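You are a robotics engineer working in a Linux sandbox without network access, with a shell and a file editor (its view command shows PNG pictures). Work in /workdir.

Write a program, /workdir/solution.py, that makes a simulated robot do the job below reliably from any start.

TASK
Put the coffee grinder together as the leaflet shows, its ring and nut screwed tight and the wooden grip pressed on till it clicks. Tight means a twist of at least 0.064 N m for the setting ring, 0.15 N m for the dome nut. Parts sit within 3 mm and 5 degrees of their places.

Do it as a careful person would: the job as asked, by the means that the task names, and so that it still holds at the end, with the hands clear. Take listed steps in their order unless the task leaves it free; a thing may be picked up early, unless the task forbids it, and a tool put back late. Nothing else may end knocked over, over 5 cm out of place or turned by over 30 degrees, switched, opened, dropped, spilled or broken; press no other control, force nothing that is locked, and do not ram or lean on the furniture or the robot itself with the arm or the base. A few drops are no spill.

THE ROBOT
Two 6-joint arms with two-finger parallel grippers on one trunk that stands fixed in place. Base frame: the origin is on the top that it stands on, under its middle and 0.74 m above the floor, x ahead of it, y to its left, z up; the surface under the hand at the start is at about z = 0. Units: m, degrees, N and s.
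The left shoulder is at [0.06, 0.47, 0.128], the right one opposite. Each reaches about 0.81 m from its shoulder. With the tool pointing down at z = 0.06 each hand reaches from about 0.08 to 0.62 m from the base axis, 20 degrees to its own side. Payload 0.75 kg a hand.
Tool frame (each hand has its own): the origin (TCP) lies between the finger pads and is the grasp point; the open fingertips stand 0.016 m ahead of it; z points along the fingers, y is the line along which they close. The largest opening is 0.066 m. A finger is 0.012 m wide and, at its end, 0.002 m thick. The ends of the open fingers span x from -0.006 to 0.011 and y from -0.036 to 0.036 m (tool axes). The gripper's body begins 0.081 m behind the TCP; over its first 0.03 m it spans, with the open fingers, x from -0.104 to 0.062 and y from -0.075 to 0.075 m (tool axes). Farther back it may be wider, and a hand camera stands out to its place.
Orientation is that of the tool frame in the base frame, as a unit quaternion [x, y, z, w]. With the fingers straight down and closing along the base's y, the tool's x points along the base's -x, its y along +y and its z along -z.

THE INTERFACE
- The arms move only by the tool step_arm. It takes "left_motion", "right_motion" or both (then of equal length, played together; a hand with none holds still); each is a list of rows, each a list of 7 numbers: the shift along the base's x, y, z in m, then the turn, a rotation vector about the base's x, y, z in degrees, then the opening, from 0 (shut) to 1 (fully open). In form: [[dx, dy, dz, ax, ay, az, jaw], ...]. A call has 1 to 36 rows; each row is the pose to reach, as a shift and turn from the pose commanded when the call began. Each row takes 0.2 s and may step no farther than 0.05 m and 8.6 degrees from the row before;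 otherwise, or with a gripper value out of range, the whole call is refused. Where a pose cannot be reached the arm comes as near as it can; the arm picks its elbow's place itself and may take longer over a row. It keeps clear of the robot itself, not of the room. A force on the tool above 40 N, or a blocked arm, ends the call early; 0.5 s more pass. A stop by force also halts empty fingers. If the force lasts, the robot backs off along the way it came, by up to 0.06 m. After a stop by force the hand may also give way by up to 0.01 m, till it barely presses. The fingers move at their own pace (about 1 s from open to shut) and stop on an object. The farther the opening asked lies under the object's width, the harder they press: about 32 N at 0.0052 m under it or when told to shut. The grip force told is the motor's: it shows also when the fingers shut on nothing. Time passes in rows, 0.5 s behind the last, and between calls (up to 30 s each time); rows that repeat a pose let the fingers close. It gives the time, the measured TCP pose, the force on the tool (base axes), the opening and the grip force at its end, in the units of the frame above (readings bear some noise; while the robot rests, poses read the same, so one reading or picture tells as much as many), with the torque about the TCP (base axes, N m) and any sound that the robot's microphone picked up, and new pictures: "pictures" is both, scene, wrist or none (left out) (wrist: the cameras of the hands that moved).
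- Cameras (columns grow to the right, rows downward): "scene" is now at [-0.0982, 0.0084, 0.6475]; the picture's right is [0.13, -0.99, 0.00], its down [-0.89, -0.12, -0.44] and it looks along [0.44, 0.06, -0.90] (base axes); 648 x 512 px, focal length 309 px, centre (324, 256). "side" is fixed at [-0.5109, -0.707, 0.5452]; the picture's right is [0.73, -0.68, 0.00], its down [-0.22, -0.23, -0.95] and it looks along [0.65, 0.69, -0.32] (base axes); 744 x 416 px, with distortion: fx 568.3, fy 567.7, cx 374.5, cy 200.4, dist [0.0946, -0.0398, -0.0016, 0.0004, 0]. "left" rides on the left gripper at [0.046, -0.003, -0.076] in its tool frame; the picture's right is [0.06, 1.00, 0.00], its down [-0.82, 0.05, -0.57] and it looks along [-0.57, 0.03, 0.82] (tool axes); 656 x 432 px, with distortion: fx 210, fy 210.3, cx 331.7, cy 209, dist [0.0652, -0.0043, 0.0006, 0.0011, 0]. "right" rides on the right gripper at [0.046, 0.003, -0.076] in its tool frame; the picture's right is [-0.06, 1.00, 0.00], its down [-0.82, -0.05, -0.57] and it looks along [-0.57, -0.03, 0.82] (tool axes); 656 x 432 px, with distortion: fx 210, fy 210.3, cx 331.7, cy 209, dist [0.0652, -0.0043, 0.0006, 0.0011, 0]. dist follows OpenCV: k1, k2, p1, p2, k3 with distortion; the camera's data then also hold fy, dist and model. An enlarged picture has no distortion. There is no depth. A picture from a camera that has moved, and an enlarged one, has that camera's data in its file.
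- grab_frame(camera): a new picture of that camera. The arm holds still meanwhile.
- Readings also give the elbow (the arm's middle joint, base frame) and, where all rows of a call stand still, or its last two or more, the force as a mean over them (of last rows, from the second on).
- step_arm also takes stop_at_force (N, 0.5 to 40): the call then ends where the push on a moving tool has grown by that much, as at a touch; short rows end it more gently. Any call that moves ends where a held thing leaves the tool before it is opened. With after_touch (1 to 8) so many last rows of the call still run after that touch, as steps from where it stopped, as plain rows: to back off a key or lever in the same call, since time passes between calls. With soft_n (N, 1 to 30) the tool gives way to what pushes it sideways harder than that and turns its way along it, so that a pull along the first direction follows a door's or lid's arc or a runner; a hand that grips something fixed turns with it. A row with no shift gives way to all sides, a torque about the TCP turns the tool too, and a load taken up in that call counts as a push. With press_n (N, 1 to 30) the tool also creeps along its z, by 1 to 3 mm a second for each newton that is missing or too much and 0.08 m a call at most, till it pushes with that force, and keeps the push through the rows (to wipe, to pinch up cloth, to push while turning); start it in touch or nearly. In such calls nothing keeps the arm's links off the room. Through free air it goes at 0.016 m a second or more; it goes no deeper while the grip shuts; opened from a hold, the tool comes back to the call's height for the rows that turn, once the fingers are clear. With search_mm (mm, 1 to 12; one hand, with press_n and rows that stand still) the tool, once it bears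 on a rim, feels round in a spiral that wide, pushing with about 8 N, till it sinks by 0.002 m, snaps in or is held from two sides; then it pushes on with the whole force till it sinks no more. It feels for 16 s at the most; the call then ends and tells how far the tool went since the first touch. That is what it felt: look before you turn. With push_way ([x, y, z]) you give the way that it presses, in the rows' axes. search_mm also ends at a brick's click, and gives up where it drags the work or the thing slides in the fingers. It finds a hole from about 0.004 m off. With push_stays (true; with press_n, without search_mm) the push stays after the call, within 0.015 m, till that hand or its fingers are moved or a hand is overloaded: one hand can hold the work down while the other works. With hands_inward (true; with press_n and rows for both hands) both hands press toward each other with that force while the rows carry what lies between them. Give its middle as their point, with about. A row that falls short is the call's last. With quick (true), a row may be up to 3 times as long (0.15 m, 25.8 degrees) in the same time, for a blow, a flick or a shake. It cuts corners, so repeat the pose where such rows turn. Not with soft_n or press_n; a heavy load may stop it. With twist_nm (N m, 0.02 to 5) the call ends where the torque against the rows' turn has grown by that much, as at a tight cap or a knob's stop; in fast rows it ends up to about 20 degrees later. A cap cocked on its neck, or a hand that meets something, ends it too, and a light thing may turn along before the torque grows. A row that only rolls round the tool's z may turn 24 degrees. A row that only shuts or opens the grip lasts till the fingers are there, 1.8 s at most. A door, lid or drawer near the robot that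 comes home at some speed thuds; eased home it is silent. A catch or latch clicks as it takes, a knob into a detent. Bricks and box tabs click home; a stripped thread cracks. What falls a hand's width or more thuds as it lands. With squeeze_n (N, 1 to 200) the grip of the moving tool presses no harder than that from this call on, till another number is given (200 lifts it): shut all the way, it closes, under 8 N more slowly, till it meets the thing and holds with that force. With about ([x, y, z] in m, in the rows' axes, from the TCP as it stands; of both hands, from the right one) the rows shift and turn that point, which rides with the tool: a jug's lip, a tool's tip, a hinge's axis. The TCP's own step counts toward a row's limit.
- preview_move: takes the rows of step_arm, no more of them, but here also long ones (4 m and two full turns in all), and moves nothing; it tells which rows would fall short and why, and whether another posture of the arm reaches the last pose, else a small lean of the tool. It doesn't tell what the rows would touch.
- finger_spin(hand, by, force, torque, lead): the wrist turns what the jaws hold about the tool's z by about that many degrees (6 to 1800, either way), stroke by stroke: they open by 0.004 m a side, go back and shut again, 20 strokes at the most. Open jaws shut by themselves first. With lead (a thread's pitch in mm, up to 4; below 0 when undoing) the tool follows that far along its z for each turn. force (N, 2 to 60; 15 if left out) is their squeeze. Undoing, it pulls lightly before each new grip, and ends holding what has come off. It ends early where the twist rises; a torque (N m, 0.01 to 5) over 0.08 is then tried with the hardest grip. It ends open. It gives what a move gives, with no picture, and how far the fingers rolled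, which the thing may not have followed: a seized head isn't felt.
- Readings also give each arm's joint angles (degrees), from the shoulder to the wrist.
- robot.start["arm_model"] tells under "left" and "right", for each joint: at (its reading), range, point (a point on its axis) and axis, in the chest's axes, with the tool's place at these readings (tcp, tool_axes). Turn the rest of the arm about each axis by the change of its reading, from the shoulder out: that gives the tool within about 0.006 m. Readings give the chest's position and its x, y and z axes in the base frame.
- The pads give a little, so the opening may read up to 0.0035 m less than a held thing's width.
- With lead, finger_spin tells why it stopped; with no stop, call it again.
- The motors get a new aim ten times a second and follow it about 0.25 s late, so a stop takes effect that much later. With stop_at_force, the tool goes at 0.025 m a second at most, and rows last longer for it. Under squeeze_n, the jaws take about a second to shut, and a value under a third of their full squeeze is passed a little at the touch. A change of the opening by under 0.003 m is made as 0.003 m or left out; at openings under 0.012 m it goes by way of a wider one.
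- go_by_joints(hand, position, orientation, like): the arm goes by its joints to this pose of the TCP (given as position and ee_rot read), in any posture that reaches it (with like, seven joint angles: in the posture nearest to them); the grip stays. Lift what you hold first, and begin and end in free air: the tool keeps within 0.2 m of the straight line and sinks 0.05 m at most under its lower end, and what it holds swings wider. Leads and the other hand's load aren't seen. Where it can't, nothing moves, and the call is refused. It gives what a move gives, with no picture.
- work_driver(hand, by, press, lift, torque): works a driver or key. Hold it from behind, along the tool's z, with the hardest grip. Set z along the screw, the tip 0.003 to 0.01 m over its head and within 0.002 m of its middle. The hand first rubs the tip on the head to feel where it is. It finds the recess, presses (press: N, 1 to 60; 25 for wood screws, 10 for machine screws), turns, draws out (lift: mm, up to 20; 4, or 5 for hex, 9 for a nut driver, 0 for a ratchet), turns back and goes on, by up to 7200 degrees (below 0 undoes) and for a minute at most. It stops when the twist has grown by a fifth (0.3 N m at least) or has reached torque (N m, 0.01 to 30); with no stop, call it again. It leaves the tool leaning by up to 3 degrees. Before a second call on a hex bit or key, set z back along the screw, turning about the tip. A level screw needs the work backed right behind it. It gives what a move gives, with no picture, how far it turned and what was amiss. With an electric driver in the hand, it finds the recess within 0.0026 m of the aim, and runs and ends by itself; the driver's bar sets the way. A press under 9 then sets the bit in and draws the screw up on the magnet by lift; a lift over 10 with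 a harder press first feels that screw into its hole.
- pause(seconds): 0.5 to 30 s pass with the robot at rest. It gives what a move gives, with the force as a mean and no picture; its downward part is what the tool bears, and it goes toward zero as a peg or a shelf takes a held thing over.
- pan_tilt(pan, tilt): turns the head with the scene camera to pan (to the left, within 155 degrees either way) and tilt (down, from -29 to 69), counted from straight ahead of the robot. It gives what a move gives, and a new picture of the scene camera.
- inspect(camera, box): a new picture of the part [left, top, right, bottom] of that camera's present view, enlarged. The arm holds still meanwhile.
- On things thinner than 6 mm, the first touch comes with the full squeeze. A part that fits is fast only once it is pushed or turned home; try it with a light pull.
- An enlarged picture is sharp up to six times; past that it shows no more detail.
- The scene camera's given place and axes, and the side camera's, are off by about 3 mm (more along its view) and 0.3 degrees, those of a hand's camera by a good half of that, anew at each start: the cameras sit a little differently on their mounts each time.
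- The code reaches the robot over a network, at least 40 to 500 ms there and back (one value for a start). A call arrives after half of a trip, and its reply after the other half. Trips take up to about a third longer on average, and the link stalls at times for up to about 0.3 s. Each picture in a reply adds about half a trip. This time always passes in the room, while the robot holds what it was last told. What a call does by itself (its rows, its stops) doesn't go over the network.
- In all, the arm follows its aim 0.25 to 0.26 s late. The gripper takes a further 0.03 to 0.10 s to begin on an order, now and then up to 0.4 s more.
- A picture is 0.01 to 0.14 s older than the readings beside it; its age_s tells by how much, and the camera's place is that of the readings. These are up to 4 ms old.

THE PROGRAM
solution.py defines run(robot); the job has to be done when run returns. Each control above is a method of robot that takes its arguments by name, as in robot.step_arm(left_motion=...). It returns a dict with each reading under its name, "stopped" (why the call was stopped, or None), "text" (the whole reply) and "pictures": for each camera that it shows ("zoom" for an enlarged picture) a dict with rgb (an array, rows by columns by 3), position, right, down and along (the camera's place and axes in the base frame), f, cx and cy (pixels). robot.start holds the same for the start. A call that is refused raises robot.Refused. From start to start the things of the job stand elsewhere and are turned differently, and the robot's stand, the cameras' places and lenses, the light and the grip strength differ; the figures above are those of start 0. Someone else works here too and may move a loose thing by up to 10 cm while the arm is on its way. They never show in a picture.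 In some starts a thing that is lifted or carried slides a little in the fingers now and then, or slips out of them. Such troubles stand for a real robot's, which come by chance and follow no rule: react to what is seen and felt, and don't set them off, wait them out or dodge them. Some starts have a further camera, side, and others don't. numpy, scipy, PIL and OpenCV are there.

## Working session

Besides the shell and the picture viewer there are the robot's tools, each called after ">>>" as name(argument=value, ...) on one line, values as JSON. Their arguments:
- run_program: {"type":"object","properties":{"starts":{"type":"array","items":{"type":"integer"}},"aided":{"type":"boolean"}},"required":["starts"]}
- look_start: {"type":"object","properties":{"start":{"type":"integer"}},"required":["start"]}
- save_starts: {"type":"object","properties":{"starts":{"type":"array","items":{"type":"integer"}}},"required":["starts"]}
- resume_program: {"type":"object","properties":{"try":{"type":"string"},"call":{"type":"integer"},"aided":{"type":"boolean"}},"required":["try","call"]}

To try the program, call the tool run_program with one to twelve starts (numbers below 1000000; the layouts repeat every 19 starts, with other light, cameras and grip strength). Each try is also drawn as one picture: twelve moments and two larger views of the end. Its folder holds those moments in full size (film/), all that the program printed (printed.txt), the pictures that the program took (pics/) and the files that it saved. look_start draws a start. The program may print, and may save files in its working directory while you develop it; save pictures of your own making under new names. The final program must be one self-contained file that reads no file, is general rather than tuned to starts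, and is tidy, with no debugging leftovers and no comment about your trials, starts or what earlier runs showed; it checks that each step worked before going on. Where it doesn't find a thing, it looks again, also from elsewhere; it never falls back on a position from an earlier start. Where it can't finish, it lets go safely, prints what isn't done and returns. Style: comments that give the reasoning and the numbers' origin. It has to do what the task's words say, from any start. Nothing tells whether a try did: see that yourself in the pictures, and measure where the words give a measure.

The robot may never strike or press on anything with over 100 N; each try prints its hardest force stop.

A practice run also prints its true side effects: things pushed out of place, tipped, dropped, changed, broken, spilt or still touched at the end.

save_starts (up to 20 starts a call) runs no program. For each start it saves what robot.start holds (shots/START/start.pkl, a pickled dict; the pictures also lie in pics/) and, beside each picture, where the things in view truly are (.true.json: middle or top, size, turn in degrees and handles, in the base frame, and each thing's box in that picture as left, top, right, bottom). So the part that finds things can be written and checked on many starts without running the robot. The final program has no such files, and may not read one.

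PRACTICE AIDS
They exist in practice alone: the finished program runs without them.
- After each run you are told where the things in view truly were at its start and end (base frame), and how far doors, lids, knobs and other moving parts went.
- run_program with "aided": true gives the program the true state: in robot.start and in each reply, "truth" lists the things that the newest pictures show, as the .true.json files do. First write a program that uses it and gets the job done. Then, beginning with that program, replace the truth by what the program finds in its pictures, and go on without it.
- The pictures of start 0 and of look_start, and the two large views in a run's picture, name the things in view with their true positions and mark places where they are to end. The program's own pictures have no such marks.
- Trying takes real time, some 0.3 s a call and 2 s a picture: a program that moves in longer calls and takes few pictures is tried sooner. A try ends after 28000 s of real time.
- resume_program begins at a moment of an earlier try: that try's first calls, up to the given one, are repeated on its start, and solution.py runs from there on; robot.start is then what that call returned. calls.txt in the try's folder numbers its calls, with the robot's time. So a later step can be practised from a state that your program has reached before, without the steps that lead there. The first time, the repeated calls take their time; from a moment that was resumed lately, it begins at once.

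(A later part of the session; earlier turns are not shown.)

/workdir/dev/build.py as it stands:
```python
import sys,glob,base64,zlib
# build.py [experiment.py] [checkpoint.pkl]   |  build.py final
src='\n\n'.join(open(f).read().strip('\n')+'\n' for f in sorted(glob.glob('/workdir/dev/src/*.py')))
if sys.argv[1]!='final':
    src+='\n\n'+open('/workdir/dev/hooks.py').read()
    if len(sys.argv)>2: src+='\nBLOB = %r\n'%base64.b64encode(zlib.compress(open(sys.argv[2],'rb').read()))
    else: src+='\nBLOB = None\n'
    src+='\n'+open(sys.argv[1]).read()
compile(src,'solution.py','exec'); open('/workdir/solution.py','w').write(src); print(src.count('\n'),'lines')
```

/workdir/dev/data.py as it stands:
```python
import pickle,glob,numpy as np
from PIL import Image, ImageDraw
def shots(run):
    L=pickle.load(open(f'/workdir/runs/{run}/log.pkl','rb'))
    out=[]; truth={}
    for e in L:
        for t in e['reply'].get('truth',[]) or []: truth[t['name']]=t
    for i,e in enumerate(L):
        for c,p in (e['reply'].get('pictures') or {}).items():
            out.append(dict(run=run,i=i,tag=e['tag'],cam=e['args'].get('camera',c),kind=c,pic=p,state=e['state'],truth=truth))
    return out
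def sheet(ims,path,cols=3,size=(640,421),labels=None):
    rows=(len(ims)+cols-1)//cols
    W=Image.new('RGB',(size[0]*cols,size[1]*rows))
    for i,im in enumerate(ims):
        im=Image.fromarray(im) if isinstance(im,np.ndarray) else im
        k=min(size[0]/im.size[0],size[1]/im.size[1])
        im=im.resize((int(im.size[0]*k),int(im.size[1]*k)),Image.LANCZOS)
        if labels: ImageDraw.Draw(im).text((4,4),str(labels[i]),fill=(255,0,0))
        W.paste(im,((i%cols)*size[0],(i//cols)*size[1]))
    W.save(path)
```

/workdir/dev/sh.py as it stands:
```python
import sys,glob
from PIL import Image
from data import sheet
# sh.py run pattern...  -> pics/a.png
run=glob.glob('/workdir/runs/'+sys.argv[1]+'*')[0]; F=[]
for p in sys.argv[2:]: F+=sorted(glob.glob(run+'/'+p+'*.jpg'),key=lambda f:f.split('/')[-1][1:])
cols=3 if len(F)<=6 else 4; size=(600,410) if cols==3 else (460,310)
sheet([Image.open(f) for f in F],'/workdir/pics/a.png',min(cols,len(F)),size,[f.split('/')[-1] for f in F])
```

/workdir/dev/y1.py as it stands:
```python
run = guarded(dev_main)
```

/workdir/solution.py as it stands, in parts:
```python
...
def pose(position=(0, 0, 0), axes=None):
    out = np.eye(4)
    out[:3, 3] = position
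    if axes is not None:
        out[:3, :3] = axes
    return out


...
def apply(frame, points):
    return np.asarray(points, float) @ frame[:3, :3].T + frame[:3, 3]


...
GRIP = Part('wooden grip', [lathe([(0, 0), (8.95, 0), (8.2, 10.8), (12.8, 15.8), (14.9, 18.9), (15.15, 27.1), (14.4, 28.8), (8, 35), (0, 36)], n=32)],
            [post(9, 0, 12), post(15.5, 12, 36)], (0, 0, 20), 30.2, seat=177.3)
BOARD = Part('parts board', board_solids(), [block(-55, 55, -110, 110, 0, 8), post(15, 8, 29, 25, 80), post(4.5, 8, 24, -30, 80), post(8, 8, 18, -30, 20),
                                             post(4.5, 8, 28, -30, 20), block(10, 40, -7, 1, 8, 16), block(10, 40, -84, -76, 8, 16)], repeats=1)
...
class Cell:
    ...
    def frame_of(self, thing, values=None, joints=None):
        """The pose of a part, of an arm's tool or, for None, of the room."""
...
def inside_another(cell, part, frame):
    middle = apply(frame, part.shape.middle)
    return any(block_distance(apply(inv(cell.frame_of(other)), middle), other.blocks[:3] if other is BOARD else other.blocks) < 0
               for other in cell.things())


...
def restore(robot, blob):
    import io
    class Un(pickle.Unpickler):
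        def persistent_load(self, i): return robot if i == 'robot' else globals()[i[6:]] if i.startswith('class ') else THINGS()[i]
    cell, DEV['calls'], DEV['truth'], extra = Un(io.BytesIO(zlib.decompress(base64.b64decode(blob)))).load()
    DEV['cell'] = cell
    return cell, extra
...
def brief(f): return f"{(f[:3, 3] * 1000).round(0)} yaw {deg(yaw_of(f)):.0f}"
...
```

```bash
cd /workdir/dev; sed -n '735,855p' ../runs/028_start58/log.txt | sed 's/  */ /g' | cut -c1-170
```

```text
[687|1586] ===== wooden grip on
[687|1586] -- put_on wooden grip
[687|1586] -- close_on right hand wooden grip
[687|1586] grasp lean 7 facing -197
[689|1595] move l n=33 at [232.9 675. 305.1] miss [-1.3 -2.3 6.6] [ 0.9 -0.7 -0.3] F [-0.6, -0.9, -0.1] w 35.3
[691|1609] move r n=39 at [ 407. -162.1 72.2] miss [2.3 0.6 3.7] [ 0.4 -0.6 -0.8] F [-0.3, -0.9, -0.2] w 46.1
[692|1609] fit right wooden grip 0.88 chi 9 sd 3.0 d [ -0.2 -11.6 0.9] [ 1.2 1.4 -2.7] f0692_8_r_grip.jpg
[693|1612] move r n=3 at [ 410.5 -163.6 39.5] miss [-1. 1.9 1.3] [ 0.3 -0.3 -0. ] F [-0.3, -0.7, 0.4] w 46.1
[694|1612] fit right wooden grip 0.85 chi 5 sd 0.7 d [ 0.6 0.8 -0.7] [-0.2 0.6 0.4] f0694_9_r_grip.jpg
[695|1614] move r n=2 at [ 411.9 -164.6 17.5] miss [0.2 1.1 0.1] [ 0.1 -0.3 -0.1] F [2.5, 2.8, 0.4] w 46.1
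[696|1616] move r n=1 at [ 411.2 -165.8 15.7] miss [-0.4 0. 0.3] [-0. -0.1 -0.1] F [-3.5, -2.9, -0.8] w 46.1
[697|1618] wooden grip: believed [ 409.6 -165.2 -4.6] yaw 0.6 lean 6.0 | true(697) [432. 70. 0.] yaw 54.0 tilt 0 top 0.036
[698|1620] move r n=4 at [ 412.2 -164.8 45.3] miss [ 1.2 0.1 -2.7] [ 0. -0.3 -0.3] F [-0.4, -1.1, -2.1] w 27.4
[699|1620] fit right wooden grip 0.53 chi 17 sd 1.5 d [-0.5 -7.4 -0.3] [ 4.9 -0.2 -0.2] f0699_0_r_grip.jpg
[700|1626] move r n=14 at [256.4 5.7 235.7] miss [ 0.5 -1.6 -1.8] [-0.3 -0.4 -0.1] F [1.8, 2.3, -0.5] w 26.6
[701|1626] fit right wooden grip 0.22 chi 13 sd 1.3 d [0.2 5.4 2.1] [-4.3 0.3 -0.2] f0701_1_r_grip.jpg
[702|1626] fit right wooden grip 0.16 chi 2 sd 3.0 d [0.2 4.5 0.2] [-0.9 -0.4 0.7] f0702_2_r_grip.jpg
[702|1626] TROUBLE the wooden grip has turned in the fingers
[702|1626] -- back_off
[703|1629] move r n=1 at [255.9 5.7 230.2] miss [-0.5 0.1 -5.5] [-0.5 0.1 -0. ] F [2.3, 7.2, 1.8] w 26.6
[705|1639] move r n=28 at [ 221.1 -673.9 299.3] miss [-2.7 0.5 1.6] [ 0.2 0.1 -0.1] F [0.2, 1.1, -3.3] w 26.6
[705|1639] -- survey
[707|1640] fit scene grinder body 0.86 chi 0 sd 0.9 d [-0.1 -0.1 0.3] [ 0. -0. -0.1] f0707_3_s_body.jpg
[708|1640] fit scene parts board 0.02 chi 0 sd 0.9 d [-0.1 0. -0. ] [ 0. -0.1 -0.1] f0708_4_s_board.jpg
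[710|1640] fit scene parts board 0.59 chi 5 sd 2.7 d [-4.1 4.8 -2.9] [ 0. -0.3 -0.5] f0710_5_s_board.jpg
[710|1640] fit scene parts board 0.54 chi 6 sd 2.7 d [-4.2 5.4 -3.1] [-0. -0.2 -0.4] f0710_6_s_board.jpg
[713|1640] fit scene parts board 0.58 chi 1 sd 2.8 d [-1.3 -2.9 1.8] [ 0. -0.3 -0.6] f0713_7_s_board.jpg
[713|1640] fit scene parts board 0.54 chi 1 sd 2.8 d [-1.4 -2.4 1.6] [-0. -0.2 -0.4] f0713_8_s_board.jpg
[719|1640] fit scene parts board 0.54 chi 13 sd 2.7 d [-0.3 9.8 -6. ] [0. 0.7 1.2] f0719_9_s_board.jpg
[719|1640] fit scene parts board 0.57 chi 12 sd 2.7 d [-0.2 9.4 -5.8] [0. 0.7 1.1] f0719_0_s_board.jpg
[719|1640] fit scene parts board 0.56 chi 5 sd 2.8 d [ 1.4 6.1 -3.7] [0. 0.8 1.2] f0719_1_s_board.jpg
[719|1640] fit scene parts board 0.57 chi 5 sd 2.8 d [ 1.5 5.7 -3.6] [0. 0.7 1.1] f0719_2_s_board.jpg
[719|1640] fit scene parts board 0.57 chi 5 sd 2.8 d [ 5.2 -4. 2.4] [-0. 0.8 1.2] f0719_3_s_board.jpg
[719|1640] fit scene parts board 0.57 chi 6 sd 2.8 d [ 5.3 -4.3 2.5] [0. 0.7 1.1] f0719_4_s_board.jpg
[720|1640] fit scene parts board 0.43 chi 1 sd 2.8 d [-1.9 -2.5 1.6] [-0. -0.3 -0.5] f0720_5_s_board.jpg
[720|1640] parts board: believed [ 328. -424.1 -0. ] yaw 89.6 lean 0.0 | true(720) [ 259. -639. 130.] yaw 54.0 tilt 81 top 0.355
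[720|1640] -- put_down
[720|1640] -- set_down right hand
[723|1675] move r n=42 at [154.9 -76.5 53. ] miss [-0.3 2.2 -2. ] [-0.2 -0. -0. ] F [0.6, -0.3, -1.9] w 24.1
[724|1675] fit right wooden grip 0.36 chi 9 sd 3.2 d [ 0.7 10.8 7.3] [-7.9 0.1 0.3] f0724_6_r_grip.jpg
[725|1675] fit right wooden grip 0.38 chi 6 sd 4.1 d [ 0.8 10.8 7.3] [-7.8 -0.6 1.8] f0725_7_r_grip.jpg
[726|1679] move r n=2 at [153.5 -77.2 32.4] miss [-1.7 1.5 -0.7] [-0. 0.2 0.2] F [-1.3, -1.4, -1.5] w 24.1
[726|1679] -- lower right hand
[727|1680] move r n=1 at [153.8 -77.1 28.1] miss [-1.4 1.5 0.8] [0.3 0. 0.2] F [-1.6, -4.6, -2.8] w 23.8
[728|1682] move r n=2 at [154. -76.1 24.5] miss [-1.2 2.4 2.2] [ 0.4 -0.1 0. ] F [-1.2, -4.6, -1.6] w 24.1
[729|1684] move r n=1 at [154.2 -76.6 24. ] miss [-1. 2. 2.] [ 0.3 -0.1 0.1] F [-1.3, -3.7, -2.8] w 24.1
[729|1684] lowered to -1.0
[731|1688] move r n=3 at [153.1 -71.9 60.2] miss [-0.9 3.8 -0.7] [ 0.4 -0. -0.3] F [0.3, 3.4, 0.9] w 33.8
[732|1688] fit right wooden grip 0.10 chi 11 sd 2.9 d [-2.3 -8.9 -7.4] [ 0. -0.3 0.3] f0732_8_r_grip.jpg
[732|1688] TROUBLE the wooden grip did not stay where it was put
[732|1688] -- back_off
[734|1701] move r n=38 at [ 219.4 -672. 298.7] miss [-4. 2.6 0.9] [-0.2 -0.1 0.2] F [1.1, -0.3, -0.8] w 33.8
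[734|1701] -- survey
[736|1702] fit scene grinder body 0.88 chi 0 sd 0.9 d [ 0.1 -0. 0.2] [ 0. -0. -0.] f0736_9_s_body.jpg
[737|1702] fit scene parts board 0.41 chi 0 sd 0.9 d [-0. 0. 0.] [-0. 0. -0.] f0737_0_s_board.jpg
[739|1702] fit scene parts board 0.79 chi 3 sd 3.0 d [ 3.5 3.5 -2. ] [-0. 0.5 1. ] f0739_1_s_board.jpg
[739|1702] fit scene parts board 0.67 chi 3 sd 3.0 d [ 3.5 3.5 -2. ] [-0. 0.5 0.9] f0739_2_s_board.jpg
[739|1702] fit scene parts board 0.67 chi 5 sd 3.0 d [ 4.9 4.2 -2.4] [-0. -0.5 -0.7] f0739_3_s_board.jpg
[739|1702] fit scene parts board 0.79 chi 5 sd 3.0 d [ 5. 4.1 -2.4] [-0. -0.5 -0.7] f0739_4_s_board.jpg
[740|1702] fit scene parts board 0.79 chi 3 sd 3.0 d [ 3.4 3.5 -2. ] [-0.1 0.6 1. ] f0740_5_s_board.jpg
[752|1724] move l n=25 at [438.5 333.9 253. ] miss [ 2.8 0.6 -5. ] [0.3 0.6 0.2] F [1.4, 0.1, 0.0] w 65.9
[754|1724] fit left wooden grip 0.90 chi 1 sd 2.8 d [ 0. 0.2 -0.3] [-0. 1.2 -1.7] f0754_6_l_grip.jpg
[754|1724] fit left wooden grip 0.90 chi 9 sd 2.7 d [-2.1 -7.4 -5.3] [-0. 1.2 -1.6] f0754_7_l_grip.jpg
[755|1724] fit left wooden grip 0.89 chi 1 sd 2.8 d [ 0. 0.2 -0.3] [-0. -0.5 0.7] f0755_8_l_grip.jpg
[755|1724] -- put_down
[755|1724] -- put_on wooden grip
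[755|1724] -- close_on left hand wooden grip
[755|1724] grasp lean 15 facing -136
[756|1730] move l n=12 at [427.7 70. 61.9] miss [-0.1 -1. -3.2] [ 0.4 0.1 -0.3] F [4.0, -3.9, 0.8] w 46.1
[757|1730] fit left wooden grip 0.92 chi 4 sd 1.5 d [ 0.9 -0. -1.1] [ 0.1 -0.9 0.8] f0757_9_l_grip.jpg
[758|1733] move l n=2 at [428.7 71.2 45.2] miss [-0.4 0.2 1.6] [-0.2 -0.1 0.2] F [3.9, -3.3, 1.5] w 46.1
[759|1733] fit left wooden grip 0.93 chi 4 sd 0.3 d [ 0. 0.5 -0.3] [ 0. -0.1 0.1] f0759_0_l_grip.jpg
[760|1736] move l n=2 at [429.4 71.4 23.8] miss [ 0.4 0.4 -0.5] [0.2 0.1 0.1] F [-0.6, -0.5, 0.2] w 46.1
[761|1738] move l n=1 at [428.9 72. 19.9] miss [-0.2 1. -2.4] [ 0.1 0. -0. ] F [-3.9, 3.8, -1.4] w 46.1
[762|1740] move l n=1 at [429. 72.1 20.7] miss [-0.1 1.1 -1.6] [ 0.1 0. -0. ] F [0.0, 0.4, -0.8] w 46.1
[763|1741] move l n=1 at [429.6 71.2 23.8] miss [0.6 0.2 1.5] [ 0.1 0. -0. ] F [-0.8, 1.6, -1.3] w 46.1
[764|1743] move l n=1 at [430. 70.8 22.6] miss [ 0.9 -0.2 0.3] [-0. -0.2 0.1] F [2.3, -1.5, -0.2] w 46.1
[765|1745] wooden grip: believed [429.3 70.8 0.7] yaw -2.2 lean 0.0 | true(765) [432. 70. 0.] yaw 54.0 tilt 0 top 0.036
[766|1747] move l n=4 at [427.7 71.7 51.5] miss [-1.7 0.7 -3.4] [0.3 0.4 0.1] F [-3.7, 1.4, -1.9] w 29.2
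[767|1747] fit left wooden grip 0.84 chi 1 sd 1.4 d [ 0.3 0. -1.1] [0.4 0. 0.4] f0767_1_l_grip.jpg
[769|1756] move l n=28 at [253.4 -35.6 235.9] miss [-1.3 0.1 2.2] [-0.1 0.1 0.1] F [-0.6, 0.1, 0.0] w 29.2
[770|1756] fit left wooden grip 0.87 chi 0 sd 1.1 d [-0. 0. -0.] [-0. -0. -0.1] f0770_2_l_grip.jpg
[771|1756] fit left grinder body 0.97 chi 1 sd 0.3 d [-0.2 -0.1 -0.1] [ 0. -0.1 0.1] f0771_3_l_body.jpg
[772|1756] fit left crank 0.01 chi 1 sd 0.7 d [0.1 0.1 0.1] [ 0.1 1.2 -1.4] f0772_4_l_crank.jpg
[773|1761] move l n=3 at [248.7 -18.8 220.4] miss [-0.7 -1.7 -1.3] [-0.1 -0. -0.1] F [2.0, -4.4, 1.7] w 29.2
[774|1763] move l n=1 at [250.1 -17. 220.8] miss [ 0.7 -0. -0.9] [0.2 0. 0.1] F [-2.3, 3.5, -3.1] w 29.2
[774|1763] -- lower left hand
[775|1765] move l n=1 at [250.3 -17.6 214.1] miss [ 0.9 -0.6 -1.7] [0.2 0.2 0.1] F [-0.8, -0.6, -1.7] w 29.2
[776|1766] move l n=1 at [249.3 -17. 210.5] miss [-0.2 0.1 -0.3] [-0. 0.1 0. ] F [1.0, 0.3, -2.1] w 29.2
[777|1768] move l n=1 at [249.5 -17.4 206.3] miss [ 0. -0.3 0.5] [-0. 0.1 0.1] F [0.3, -1.0, -1.1] w 29.2
[778|1770] move l n=1 at [250.5 -16.8 200.7] miss [ 1. 0.3 -0.1] [ 0.2 -0.2 0.2] F [1.6, -5.3, 1.6] w 29.2
[779|1772] move l n=1 at [250.3 -17.2 195.4] miss [ 0.9 -0.2 -2.3] [ 0.2 -0. 0.2] F [0.0, 1.3, -1.1] w 29.2
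[779|1772] lowered to -3.3
[780|1772] fit left wooden grip 0.84 chi 0 sd 1.1 d [ 0. -0.3 -0.5] [ 1.1 -0.3 0.3] f0780_5_l_grip.jpg
[780|1772] wooden grip: believed [250.1 -16. 174.1] yaw 59.8 lean 1.2 | true(780) [254. -18. 173.] yaw 117.0 tilt 0 top 0.21
[781|1774] >> step_arm None heard: thud
[782|1776] move l n=2 at [249. -15.5 223.8] miss [-0.8 1. 1.7] [-0.1 0. -0.2] F [-1.9, 5.2, -3.5] w 38.9
[783|1776] fit left wooden grip 0.01 chi 0 sd 1.0 d [-0. 0.1 0. ] [ 0.1 0. -0. ] f0783_6_l_grip.jpg
[784|1776] fit scene wooden grip 0.04 chi 0 sd 1.0 d [-0.5 0. 0. ] [-0. 0.2 -0.1] f0784_7_s_grip.jpg
[784|1776] -- back_off
[786|1787] move l n=30 at [234.7 678.5 300.6] miss [0.3 0.7 2. ] [ 0.2 -0.5 0.1] F [0.1, 1.6, 0.1] w 38.9
[786|1787] -- survey
[788|1789] fit scene grinder body 0.85 chi 0 sd 0.9 d [ 0. -0. 0.1] [ 0. -0. -0.1] f0788_8_s_body.jpg
[789|1789] fit scene parts board 0.78 chi 0 sd 1.0 d [0.1 0. 0. ] [-0. -0. 0.] f0789_9_s_board.jpg
[791|1789] fit scene wooden grip 0.89 chi 0 sd 2.9 d [-0.2 -0. -0.1] [-0. 0.3 0.4] f0791_0_s_grip.jpg
[791|1789] fit scene wooden grip 0.87 chi 1 sd 2.9 d [-1.4 2.6 -1.7] [0. 0.4 0.7] f0791_1_s_grip.jpg
[792|1789] fit scene wooden grip 0.87 chi 0 sd 2.9 d [-0.2 -0. -0.1] [ 0. -0.5 -0.8] f0792_2_s_grip.jpg
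[792|1789] -- put_down
[792|1789] -- put_on wooden grip
[792|1789] -- move_aside wooden grip
[792|1789] TROUBLE neither hand can move the wooden grip
[792|1789] -- back_off
[792|1789] -- survey
[794|1824] fit scene grinder body 0.84 chi 0 sd 0.9 d [ 0. -0. 0.1] [0. 0. 0.] f0794_3_s_body.jpg
[795|1824] fit scene parts board 0.78 chi 0 sd 1.0 d [-0. 0. 0.] [-0. -0. 0.] f0795_4_s_board.jpg
[796|1824] fit scene wooden grip 0.90 chi 0 sd 1.0 d [ 0. -0. -0.1] [ 0. -0.2 -0.3] f0796_5_s_grip.jpg
[797|1824] -- put_down
[797|1824] -- put_on wooden grip
[797|1824] -- move_aside wooden grip
[797|1824] TROUBLE neither hand can move the wooden grip
[797|1824] -- back_off
```

```bash
cd /workdir/dev; sed -n '3,76p;490,566p' ../runs/028_start58/log.txt | grep -v ' move [lr] ' | sed 's/  */ /g' | cut -c1-150; cat ../runs/028_start58/printed.txt; ls ../runs/028_start58 | grep -v '^f0\|^ck'
```

```text
[2|0] ===== survey
[2|0] -- survey
[11|18] fit scene grinder body 0.85 chi 3 sd 5.4 d [-0.9 0.6 6.8] [-0. -1. -1.2] f0011_3_s_body.jpg
[11|18] fit scene grinder body 0.83 chi 3 sd 5.4 d [-0.9 0.6 6.5] [-0. -1. -1.3] f0011_4_s_body.jpg
[11|18] fit scene grinder body 0.84 chi 3 sd 5.4 d [-0.9 0.6 6.6] [-0. 0.1 0.6] f0011_5_s_body.jpg
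[11|18] fit scene grinder body 0.85 chi 4 sd 5.4 d [-0.9 0.5 6.9] [-0. 0.1 0.7] f0011_6_s_body.jpg
[11|18] fit scene grinder body 0.81 chi 3 sd 5.4 d [-0.9 0.6 6.6] [-0. -0.5 -0.3] f0011_7_s_body.jpg
[11|18] fit scene grinder body 0.78 chi 3 sd 5.4 d [-0.9 0.6 6.7] [-0. -0.4 -0.3] f0011_8_s_body.jpg
[12|18] fit scene grinder body 0.86 chi 2 sd 5.4 d [-0.7 1. 5.3] [-0.2 0.2 0.7] f0012_9_s_body.jpg
[13|18] fit scene parts board 0.79 chi 2 sd 3.6 d [-0.5 4.4 -1.5] [ 0. -0.5 -0.5] f0013_0_s_board.jpg
[13|18] fit scene parts board 0.65 chi 2 sd 3.6 d [-0.6 4.3 -1.5] [-0. -0.5 -0.6] f0013_1_s_board.jpg
[13|18] fit scene parts board 0.57 chi 22 sd 3.6 d [-3.2 15.7 -7.6] [-0.3 0.3 1.1] f0013_2_s_board.jpg
[13|18] fit scene parts board 0.81 chi 3 sd 3.6 d [ 1.4 -5.1 4.2] [ 0.1 -0.5 -0.6] f0013_3_s_board.jpg
[13|18] fit scene parts board 0.65 chi 3 sd 3.6 d [ 1.4 -5.1 4.2] [ 0.1 -0.5 -0.6] f0013_4_s_board.jpg
[14|18] fit scene parts board 0.76 chi 4 sd 3.6 d [ 1.5 -5. 4.5] [ 0.2 -0.5 -0.6] f0014_5_s_board.jpg
[15|18] fit scene copper hopper 0.82 chi 0 sd 3.3 d [ 0.6 -0.8 0.2] [-0. 1.7 2.8] f0015_6_s_hopper.jpg
[15|18] fit scene copper hopper 0.82 chi 1 sd 3.3 d [-0.2 0.4 -0.5] [ 0. -2.5 -4. ] f0015_7_s_hopper.jpg
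[15|18] fit scene copper hopper 0.66 chi 1 sd 3.3 d [ 0.8 0.4 -0.4] [-0. 2.2 3.6] f0015_8_s_hopper.jpg
[16|18] fit scene copper hopper 0.84 chi 0 sd 3.3 d [ 0.7 -0.8 0. ] [0. 1.7 2.8] f0016_9_s_hopper.jpg
[17|18] fit scene grounds drawer 0.80 chi 0 sd 3.2 d [-0.5 -0.6 0.4] [-0. 0.9 1.3] f0017_0_s_drawer.jpg
[17|18] fit scene grounds drawer 0.80 chi 1 sd 3.2 d [ 2.2 0.6 -0.4] [ 0. -2.8 -4.6] f0017_1_s_drawer.jpg
[17|18] fit scene grounds drawer 0.56 chi 1 sd 3.2 d [ 1. -3. 2.] [-0. 0.1 0.1] f0017_2_s_drawer.jpg
[18|18] fit scene grounds drawer 0.83 chi 2 sd 3.2 d [ 2.2 0.6 -0.5] [-0. -2.8 -4.6] f0018_3_s_drawer.jpg
[19|18] fit scene burr shaft 0.71 chi 2 sd 2.0 d [ 1.3 -1.8 0.9] [0.6 1.2 1.2] f0019_4_s_shaft.jpg
[20|18] fit scene burr shaft 0.70 chi 2 sd 2.0 d [ 1.3 -1.8 0.9] [0.5 0.9 0.9] f0020_5_s_shaft.jpg
[21|18] fit scene star washer 0.67 chi 0 sd 1.7 d [ 0.3 -0.3 0.1] [0.1 0.1 0. ] f0021_6_s_washer.jpg
[22|18] fit scene star washer 0.67 chi 0 sd 1.7 d [ 0.2 -0.2 0.1] [ 0.1 -0.1 -0.2] f0022_7_s_washer.jpg
[23|18] fit scene crank 0.59 chi 0 sd 2.8 d [ 0.3 1. -0.5] [-0. 0.1 0.2] f0023_8_s_crank.jpg
[23|18] fit scene crank 0.87 chi 0 sd 2.9 d [ 0.2 0.8 -0.4] [-0. -0. -0.] f0023_9_s_crank.jpg
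[23|18] fit scene crank 0.87 chi 1 sd 2.9 d [ 2.2 -0.5 0.3] [-0. -1.2 -1.9] f0023_0_s_crank.jpg
[23|18] fit scene crank 0.58 chi 0 sd 2.8 d [-0.7 -0.6 0.5] [-0. -0.9 -1.4] f0023_1_s_crank.jpg
[23|18] fit scene crank 0.58 chi 6 sd 2.8 d [-6.4 -1.1 1. ] [-0. -4.1 -6.5] f0023_2_s_crank.jpg
[23|18] fit scene crank 0.87 chi 5 sd 2.9 d [ 5.1 0.1 -0.1] [-0. -4.4 -7. ] f0023_3_s_crank.jpg
[24|18] fit scene crank 0.88 chi 1 sd 2.9 d [ 2.2 -0.5 0.3] [-0. -1.2 -1.9] f0024_4_s_crank.jpg
[25|18] fit scene ring burr 0.83 chi 0 sd 3.0 d [-0.2 -0.6 0.1] [-0. -1.2 -1.9] f0025_5_s_burr.jpg
[25|18] fit scene ring burr 0.81 chi 0 sd 3.0 d [ 0. 0.4 -0.5] [-0. 0.5 0.8] f0025_6_s_burr.jpg
[25|18] fit scene ring burr 0.87 chi 1 sd 3.0 d [ 0.1 0.4 -0.5] [-0. 2.7 4.3] f0025_7_s_burr.jpg
[26|18] fit scene ring burr 0.88 chi 1 sd 3.0 d [ 0. 0.4 -0.5] [-0. 2.7 4.4] f0026_8_s_burr.jpg
[27|18] fit scene wooden grip 0.91 chi 0 sd 2.8 d [-0.1 -0.2 -0.1] [ 0. -0.3 -0.5] f0027_9_s_grip.jpg
[27|18] fit scene wooden grip 0.91 chi 7 sd 2.8 d [-1.1 6.7 -4.3] [-0. -0.2 -0.4] f0027_0_s_grip.jpg
[28|18] fit scene wooden grip 0.91 chi 0 sd 2.8 d [-0.1 -0.2 -0.1] [ 0. -0.2 -0.3] f0028_1_s_grip.jpg
[29|18] fit scene dome nut 0.51 chi 5 sd 3.0 d [ 6.8 -0.5 0.3] [-0. 0.4 0.6] f0029_2_s_nut.jpg
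[30|18] fit scene dome nut 0.89 chi 0 sd 2.8 d [ 0.2 0.3 -0.2] [-0. -0.1 -0.1] f0030_3_s_nut.jpg
[30|18] fit scene dome nut 0.88 chi 7 sd 2.8 d [ 1.4 -6.7 4. ] [-0. -0. -0.1] f0030_4_s_nut.jpg
[31|18] fit scene dome nut 0.93 chi 0 sd 2.8 d [ 0.1 0.5 -0.3] [-0. 1.1 1.8] f0031_5_s_nut.jpg
[32|18] fit scene setting ring 0.91 chi 0 sd 3.0 d [0.1 0. 0. ] [-0. 0.2 0.3] f0032_6_s_ring.jpg
[32|18] fit scene setting ring 0.92 chi 6 sd 3.0 d [ 1.5 -6.4 4.1] [-0. -0.2 -0.3] f0032_7_s_ring.jpg
[33|18] fit scene setting ring 0.93 chi 6 sd 3.0 d [ 1.6 -6.4 4.1] [-0. -0.1 -0.2] f0033_8_s_ring.jpg
[34|18] fit scene spacer 0.90 chi 0 sd 2.8 d [-0. 0.1 -0. ] [-0. 0.2 0.3] f0034_9_s_spacer.jpg
[34|18] fit scene spacer 0.91 chi 12 sd 2.8 d [-1. -9.2 5.5] [ 0. -0.2 -0.2] f0034_0_s_spacer.jpg
[35|18] fit scene spacer 0.91 chi 0 sd 2.8 d [-0. 0.1 -0. ] [ 0. -0.5 -0.7] f0035_1_s_spacer.jpg
[36|18] fit scene spring 0.89 chi 0 sd 2.7 d [-0.3 0.1 -0. ] [-0. -0.7 -1.2] f0036_2_s_spring.jpg
[36|18] fit scene spring 0.86 chi 17 sd 2.7 d [ 6.5 -9.1 5.3] [ 0. -0.6 -1. ] f0036_3_s_spring.jpg
[37|18] fit scene spring 0.84 chi 0 sd 2.7 d [-0.4 0.1 -0.1] [-0. -1.3 -2.1] f0037_4_s_spring.jpg
[37|18] checkpoint 01 real 70
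[37|18] ===== prepare
[40|52] fit left grinder body 0.94 chi 1 sd 19.9 d [5. 0.7 3.2] [0.1 0.8 0.9] f0040_5_l_body.jpg
[42|57] fit left grinder body 0.94 chi 0 sd 1.5 d [-0. -0.3 0.1] [ 0.1 -0.1 -0. ] f0042_6_l_body.jpg
[45|66] fit left grinder body 0.92 chi 1 sd 0.8 d [0.1 0.3 0.1] [-0. 0. 0.] f0045_7_l_body.jpg
[50|86] fit right parts board 0.87 chi 3 sd 20.1 d [3.3 4.1 3.7] [-0.7 -0.3 3.5] f0050_8_r_board.jpg
[52|91] fit right parts board 0.75 chi 3 sd 1.4 d [ 0.9 -1.6 -0.6] [ 0.9 -0.1 0.6] f0052_9_r_board.jpg
[55|100] fit right parts board 0.72 chi 1 sd 0.7 d [ 0.2 -0. 0.1] [-0. 0.1 0.2] f0055_0_r_board.jpg
[55|100] left dq [ 0.08 -0.06 -0.09 1.29 0.04 -0.41] base [-0.56 4.2 0.35] cam [-0.84 -1.57 1.09] sd [3.58 1.92 0.74] [0.2 0.2 0.26] trim [ 0. -0.15 -
[55|100] right dq [ 0.08 0.01 0.1 -1.29 0.59 -2.24] base [-5.78 3.86 0.23] cam [ 2.13 2.39 -1.7 ] sd [0.96 1.01 0.48] [0.24 0.18 0.22] trim [ 0.04 -0.
[55|100] checkpoint 02 real 127
[427|933] ===== crank on
[430|942] fit left grinder body 0.87 chi 1 sd 0.3 d [-0. -0. 0.2] [0. 0. 0.] f0430_2_l_body.jpg
[431|942] fit left burr shaft 0.85 chi 1 sd 0.3 d [0.1 0.1 0. ] [ 0. -1.3 1.7] f0431_3_l_shaft.jpg
[431|942] -- put_on crank
[431|942] -- close_on right hand crank
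[431|942] grasp lean 15 facing -170
[437|967] fit right crank 0.71 chi 0 sd 1.4 d [-0.2 0.3 -0. ] [ 0. -0. 0.] f0437_4_r_crank.jpg
[439|970] fit right crank 0.72 chi 0 sd 0.3 d [ 0.1 -0.1 0. ] [ 0. -0. -0.] f0439_5_r_crank.jpg
[443|979] crank: believed [ 258.7 -224.9 0.1] yaw 10.4 lean 0.1 | true(443) [ 263.9 -227. 0. ] yaw 11.0 tilt 0 top 0.025
[445|981] fit right crank 0.82 chi 0 sd 2.5 d [-0.1 -0. 0.1] [ 0. -0. 0.] f0445_6_r_crank.jpg
[447|991] >> step_arm stopped in row 12 (right hand): the held thing left the tool; the commanded pose is now the measured one heard: thud
[447|991] TROUBLE the crank has slipped out of the fingers
[447|991] -- back_off
[450|1002] -- survey
[452|1004] fit scene grinder body 0.84 chi 1 sd 1.0 d [-0.1 -0.1 0.5] [ 0.1 -0. -0.1] f0452_7_s_body.jpg
[453|1004] fit scene parts board 0.71 chi 14 sd 0.9 d [ 2.3 2.6 -1.5] [-0. -0.1 -0.1] f0453_8_s_board.jpg
[454|1004] fit scene wooden grip 0.86 chi 0 sd 0.9 d [ 0.1 -0.3 0.2] [-0. 0.3 0.4] f0454_9_s_grip.jpg
[455|1004] fit scene dome nut 0.86 chi 0 sd 0.9 d [ 0.1 -0.1 0.1] [-0. -0.3 -0.5] f0455_0_s_nut.jpg
[457|1004] fit scene crank 0.61 chi 2 sd 2.9 d [ 1.9 2.3 -1.5] [ 0. -2.7 -4.4] f0457_1_s_crank.jpg
[457|1004] fit scene crank 0.88 chi 5 sd 2.9 d [ 4.1 -4.2 2.6] [ 0. -3. -4.8] f0457_2_s_crank.jpg
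[457|1004] fit scene crank 0.88 chi 1 sd 2.9 d [ 2.7 0.7 -0.4] [-0. 0.2 0.3] f0457_3_s_crank.jpg
[457|1004] fit scene crank 0.61 chi 1 sd 2.9 d [ 2.9 0. -0. ] [-0. 0.4 0.7] f0457_4_s_crank.jpg
[457|1004] fit scene crank 0.59 chi 2 sd 2.9 d [ 3.3 -1.3 0.8] [-0. 1.6 2.5] f0457_5_s_crank.jpg
[457|1004] fit scene crank 0.88 chi 1 sd 2.9 d [ 2.4 2. -1.3] [-0. 1.4 2.2] f0457_6_s_crank.jpg
[458|1004] fit scene crank 0.88 chi 1 sd 2.9 d [ 2.4 2. -1.3] [-0. 1.4 2.2] f0458_7_s_crank.jpg
[458|1004] -- put_down
[461|1018] fit left grinder body 0.87 chi 1 sd 0.4 d [-0.2 0. 0.1] [ 0.1 -0. 0.1] f0461_8_l_body.jpg
[462|1018] fit left burr shaft 0.77 chi 1 sd 0.4 d [ 0.2 -0. -0. ] [-0.1 -0. -0.1] f0462_9_l_shaft.jpg
[462|1018] -- put_on crank
[462|1018] -- close_on right hand crank
[462|1018] grasp lean 15 facing -92
[467|1040] fit right crank 0.75 chi 0 sd 1.4 d [-0.4 -0.3 -0.4] [-0.1 0.1 -0.1] f0467_0_r_crank.jpg
[469|1042] fit right crank 0.74 chi 1 sd 0.3 d [-0.2 -0. 0. ] [-0.1 0. -0. ] f0469_1_r_crank.jpg
[477|1058] crank: believed [ 201.2 -154.3 0. ] yaw 88.5 lean 8.4 | true(477) [ 208. -155.9 0. ] yaw 90.0 tilt 1 top 0.025
[479|1060] fit right crank 0.69 chi 3 sd 2.5 d [ 0.9 -0.2 -0.8] [0.5 2.2 1.2] f0479_2_r_crank.jpg
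[482|1072] fit right crank 0.72 chi 1 sd 1.6 d [ 0. 0. -0.2] [0.3 0.7 1. ] f0482_3_r_crank.jpg
[483|1072] fit right grinder body 0.89 chi 0 sd 0.3 d [-0.1 0. 0. ] [-0. 0. -0.] f0483_4_r_body.jpg
[484|1072] fit right burr shaft 0.46 chi 1 sd 0.3 d [0.1 0. 0. ] [-0. -0.3 0.2] f0484_5_r_shaft.jpg
[486|1078] -- lower right hand
[491|1087] lowered to 0.7
[492|1087] fit right crank 0.73 chi 1 sd 1.6 d [-0.2 0.9 -0.6] [-1.3 -0.5 -0.2] f0492_6_r_crank.jpg
[492|1087] crank: believed [301.1 51. 171.3] yaw -116.4 lean 1.7 | true(492) [303.4 49.7 167. ] yaw -116.0 tilt 2 top 0.196
[494|1092] -- see_crank right hand
[495|1092] fit right crank 0.52 chi 2 sd 0.8 d [ 0.1 0.5 -0.2] [-2.4 -3.7 3. ] f0495_7_r_crank.jpg
[495|1092] crank: believed [300.7 50.8 170. ] yaw -121.1 lean 2.7 | true(495) [303.6 47.9 150. ] yaw -121.0 tilt 13 top 0.199
[495|1092] crank: believed [300.7 50.8 170. ] yaw -121.1 lean 2.7 | true(495) [303.6 47.9 150. ] yaw -121.0 tilt 13 top 0.199
[495|1092] checkpoint 12 real 1675
Trouble: the crank has slipped out of the fingers.
Trouble: the right hand cannot go straight there.
Trouble: the wooden grip has turned in the fingers.
Trouble: the wooden grip did not stay where it was put.
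Trouble: the wooden grip is not on its seat.
Trouble: neither hand can move the wooden grip.
Trouble: neither hand can move the wooden grip.
Trouble: neither hand can move the wooden grip.
Trouble: neither hand can move the wooden grip.
Trouble: neither hand can move the wooden grip.
FAILED Trouble('neither hand can move the wooden grip')
calls 812 real 3889
calls.txt
film
film.png
fits.pkl
log.txt
pics
printed.txt
solution.py
```

```bash
cd /workdir/dev; sed -n '600,735p' ../runs/028_start58/log.txt | grep -v ' turn \| move l ' | sed 's/  */ /g' | cut -c1-150; python3 sh.py 028_start58 f0692 f0699 f0454
```

```text
[522|1151] ===== dome nut tight
[527|1174] move r n=46 at [238.1 -49.9 187.3] miss [-1.2 1.1 4.8] [ 0.5 -0.3 0. ] F [0.4, 1.9, 0.4] w 40.3
[527|1174] -- see_crank right hand
[528|1174] fit right crank 0.43 chi 1 sd 1.4 d [-0.7 -0.8 -0.4] [-0.4 1.2 2.6] f0528_6_r_crank.jpg
[529|1174] fit right crank 0.57 chi 3 sd 1.4 d [-0.3 0.8 0.4] [3.8 2.2 4.3] f0529_7_r_crank.jpg
[529|1174] crank: believed [300.5 50.6 169.1] yaw -126.2 lean 9.7 | true(529) [303.6 47.9 150. ] yaw -126.0 tilt 13 top 0.199
[530|1178] move r n=5 at [253.4 -16.9 152.9] miss [ 0.5 -2.3 -4.3] [-0.7 0.3 0.1] F [1.0, -1.1, -1.2] w 40.3
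[531|1180] move r n=1 at [252.7 -14.6 157.1] miss [-0.2 -0.1 -0.4] [ 0.1 -0.1 -0. ] F [-0.7, 1.3, -1.3] w 40.3
[533|1184] move r n=2 at [252.8 -14.8 167.8] miss [ 0.2 0.2 -4.2] [-0.2 0.4 0. ] F [-1.0, -0.9, -0.9] w 20.9
[534|1186] move r n=2 at [252.4 -15.8 170.8] miss [-0.2 -0.9 -5.5] [-0.5 0.5 0.1] F [0.6, -0.9, -2.2] w 20.9
[534|1186] -- screw_down left hand dome nut
[537|1196] fit left grinder body 0.94 chi 0 sd 0.3 d [-0.1 -0.1 -0. ] [0. 0. 0.] f0537_8_l_body.jpg
[538|1196] fit left dome nut 0.50 chi 20 sd 0.4 d [-0.5 1.6 -0.1] [0.1 0. 0.1] f0538_9_l_nut.jpg
[545|1210] -- wind left hand
[547|1220] not tight 140
[551|1233] fit left dome nut 0.62 chi 5 sd 0.5 d [-0.8 0.8 -0.1] [0.2 0.1 0.1] f0551_0_l_nut.jpg
[554|1238] -- wind left hand
[556|1249] not tight 140
[560|1261] fit left dome nut 0.59 chi 4 sd 0.5 d [-0.5 0.8 0.1] [0.2 0.1 0. ] f0560_1_l_nut.jpg
[563|1266] -- wind left hand
[565|1278] not tight 140
[569|1289] fit left dome nut 0.61 chi 1 sd 0.5 d [-0.3 0.2 0.3] [0.2 0. 0. ] f0569_2_l_nut.jpg
[572|1295] -- wind left hand
[574|1305] not tight 140
[578|1317] fit left dome nut 0.64 chi 1 sd 0.5 d [0. 0.3 0.3] [0.1 0. 0. ] f0578_3_l_nut.jpg
[581|1322] -- wind left hand
[583|1333] not tight 140
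[587|1345] fit left dome nut 0.62 chi 1 sd 0.5 d [-0.2 0.3 0.3] [0.2 0. 0. ] f0587_4_l_nut.jpg
[591|1352] -- wind left hand
[593|1363] not tight 140
[597|1374] fit left dome nut 0.64 chi 1 sd 0.5 d [-0. 0.5 0.1] [0.2 0. 0. ] f0597_5_l_nut.jpg
[601|1382] -- wind left hand
[603|1394] not tight 140
[607|1406] fit left dome nut 0.60 chi 1 sd 0.5 d [0.1 0.3 0.2] [ 0.1 -0. -0. ] f0607_6_l_nut.jpg
[611|1413] -- wind left hand
[613|1424] >> step_arm stopped in row 18 (left hand): the torque grew by the amount asked; the commanded pose is now the measured one 
[623|1438] not tight 155
[628|1451] fit left dome nut 0.64 chi 0 sd 0.5 d [-0.1 -0.1 -0.1] [-0. 0. 0.] f0628_7_l_nut.jpg
[633|1460] -- wind left hand
[634|1462] >> step_arm stopped in row 2 (left hand): the torque grew by the amount asked; the commanded pose is now the measured one 
[639|1468] tight -125
[643|1474] fit left dome nut 0.64 chi 1 sd 0.5 d [-0.1 -0.6 0.2] [-0. 0. 0.] f0643_8_l_nut.jpg
[645|1479] -- back_off
[651|1506] move r n=49 at [ 220.8 -674.7 296.4] miss [-3.4 -0.1 -1.3] [-0.5 -0.3 -0.6] F [0.5, -1.6, 1.1] w 50.0
[651|1506] -- survey
[653|1508] fit scene grinder body 0.86 chi 1 sd 0.9 d [-0.1 -0.1 0.3] [ 0. 0. -0.] f0653_9_s_body.jpg
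[654|1508] fit scene parts board 0.81 chi 1 sd 0.9 d [-0.6 -0.6 0.4] [0. 0.2 0.3] f0654_0_s_board.jpg
[655|1508] fit scene wooden grip 0.00 chi 0 sd 0.9 d [0. 0. 0.] [0. 0. 0.] f0655_1_s_grip.jpg
[657|1508] fit scene wooden grip 0.71 chi 2 sd 4.3 d [0.8 1.3 5.1] [-4.6 -1.4 4. ] f0657_2_s_grip.jpg
[658|1508] fit scene wooden grip 0.64 chi 2 sd 4.3 d [1.4 2.1 4.8] [-6.7 -0.6 3.1] f0658_3_s_grip.jpg
[658|1508] wooden grip: believed [ 402.1 -162.6 2.9] yaw -2.3 lean 7.0 | true(658) [432. 70. 0.] yaw 54.0 tilt 0 top 0.036
[658|1508] -- put_down
[660|1525] move r n=32 at [246. -49.5 177.3] miss [-0.6 3.4 -2.5] [ 0. -0.2 0.6] F [1.8, 0.0, -0.5] w 40.0
[660|1525] -- see_crank right hand
[661|1525] fit right crank 0.65 chi 2 sd 1.1 d [-0.9 -1. -0.1] [-0. 0.6 0.7] f0661_4_r_crank.jpg
[661|1525] crank: believed [300.4 51.2 170. ] yaw -127.2 lean 0.2 | true(661) [304.2 49.5 170. ] yaw -127.0 tilt 0 top 0.195
[662|1529] move r n=4 at [247.8 -12.5 171.4] miss [-1.7 0.1 -2.3] [-0. 0. -0.] F [-1.5, -1.8, 0.5] w 40.0
[663|1530] move r n=1 at [245.6 -11.1 172.4] miss [-3.7 1.5 -1.2] [0. 0.1 0.7] F [-2.4, -2.6, -0.3] w 40.0
[664|1532] move r n=1 at [249.7 -11.8 172.9] miss [ 0.1 0.8 -0.7] [-0. 0.2 -0.2] F [-0.2, -0.4, -1.8] w 40.0
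[666|1537] move r n=1 at [248.9 -11.7 173.2] miss [-0.9 1.2 0.5] [ 0. -0. 0.3] F [-0.9, 0.1, 0.1] w 21.2
[667|1538] move r n=1 at [249.1 -11.8 173.3] miss [-0.7 1.1 1.1] [ 0.1 -0.1 0.3] F [-1.5, -1.9, 0.6] w 21.2
[667|1538] -- screw_down left hand dome nut
[670|1548] fit left grinder body 0.94 chi 1 sd 0.3 d [ 0. -0.2 -0.1] [ 0. -0. 0.] f0670_5_l_body.jpg
[671|1548] fit left dome nut 0.63 chi 5 sd 0.6 d [0.6 1. 0.2] [ 0.2 -0.1 -0. ] f0671_6_l_nut.jpg
[675|1557] -- wind left hand
[676|1558] >> step_arm stopped in row 2 (left hand): the torque grew by the amount asked; the commanded pose is now the measured one 
[678|1561] tight -134
[682|1566] fit left dome nut 0.60 chi 5 sd 0.5 d [ 0.5 1.1 -0.5] [ 0.1 -0.1 -0.1] f0682_7_l_nut.jpg
[685|1573] move r n=4 at [243. -48.2 176.2] miss [-1.2 2.3 -4.4] [-0.3 0.4 0.5] F [-0.2, 1.4, -2.1] w 40.0
[687|1586] move r n=32 at [ 219.3 -673.7 298.9] miss [-4.9 1.2 1.1] [-0.8 -0.3 -0.9] F [0.2, -0.5, -0.6] w 40.0
[687|1586] dome nut: believed [300.8 51. 177.4] yaw 156.8 lean 0.0 | true(687) [303. 49. 178.] yaw 143.0 tilt 0 top 0.197
[687|1586] checkpoint 14 real 2960
[687|1586] ===== wooden grip on
```

```bash
cd /workdir/dev; python3 sh.py 028_start58 f0657 f0654 f0692 f0699; grep -n "cannot go straight" -B5 ../runs/028_start58/log.txt | head; sed -n '686,694p' ../runs/028_start58/log.txt | cut -c1-200
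```

```text
[634|1462]   turn 280 -> -138.0 lag -0.00 T -0.21 F [1.1, -2.6, 3.0] at [301.3  52.  182.7] w 24.8 33.4
[635|1463]   turn 3 -> -136.8 lag 1.78 T 0.19 F [-2.6, 3.4, -0.4] at [301.2  52.  182.8] w 24.8 33.2
[636|1464]   turn 3 -> -133.8 lag 1.76 T 0.22 F [-2.4, 3.6, -1.0] at [301.3  52.1 182.8] w 24.8 32.2
[637|1466]   turn 3 -> -131.1 lag 2.05 T 0.16 F [-0.9, 1.9, 0.2] at [301.3  52.1 182.8] w 24.8 33.2
[638|1467]   turn 3 -> -128.1 lag 2.08 T 0.24 F [-2.2, 4.1, 0.3] at [301.4  52.1 182.9] w 24.8 32.7
[639|1468]   turn 3 -> -125.0 lag 2.00 T 0.27 F [-2.7, 4.8, -1.5] at [301.3  52.3 183.1] w 24.8 33.4
[639|1468]    tight -125
[642|1474]   move l n=1 at [299.3  50.7 184.1] miss [-0.8  1.4 -0.6] [ 0.4  0.3 -0. ] F [-1.1, 3.3, -2.7] w 36.0
[643|1474]   fit left dome nut 0.64 chi 1 sd 0.5 d [-0.1 -0.6  0.2] [-0.  0.  0.] f0643_8_l_nut.jpg
```

View /workdir/pics/a.png

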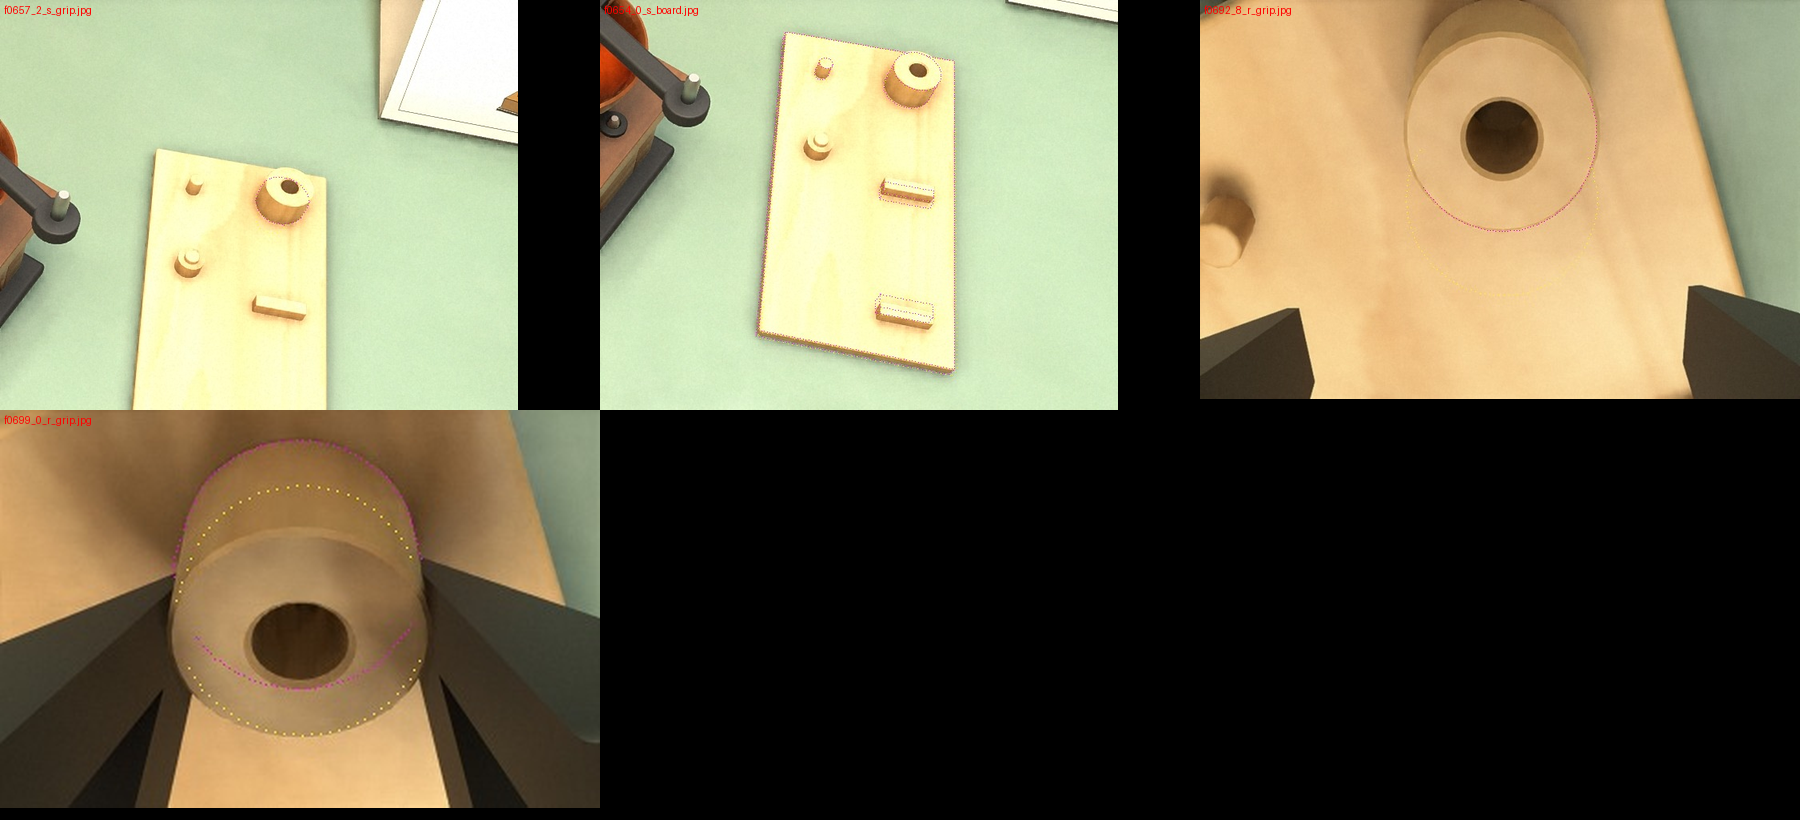

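```bash
cd /workdir/dev; python3 build.py y1.py; diff ../solution.py ../runs/028_start58/solution.py && echo same; cat > /tmp/t.py <<'E'
import pickle,sys,types,base64,zlib
sys.path.insert(0,'/workdir')
import solution as S, numpy as np
blob=base64.b64encode(zlib.compress(open('/workdir/runs/028_start58/ck_13.pkl','rb').read()))
cell,_=S.restore(object(),blob)
print(S.brief(cell.frame_of(S.BOARD)), S.apply(cell.frame_of(S.BOARD),(0.025,0.08,0)), S.brief(cell.frame_of(S.GRIP)))
f=S.pose((0.402,-0.1626,0.008)); print(S.inside_another(cell,S.GRIP,f), S.GRIP.shape.middle, S.BOARD.blocks)
E
python3 /tmp/t.py
```

```text
2445 lines
same
[ 334. -144.   -1.] yaw -88 [ 0.41 -0.17 -0.  ] [429.  71.   0.] yaw -0
True [0.   0.   0.02] [[ 0.    0.    0.    0.06  0.11  0.    0.  ]
 [ 0.03  0.08  0.02  0.01  0.01  0.01  0.01]
 [-0.03  0.08  0.02  0.    0.    0.01  0.  ]
 [-0.03  0.02  0.01  0.01  0.01  0.01  0.01]
 [-0.03  0.02  0.02  0.    0.    0.01  0.  ]
 [ 0.03 -0.    0.01  0.01  0.    0.    0.  ]
 [ 0.03 -0.08  0.01  0.01  0.    0.    0.  ]]
```

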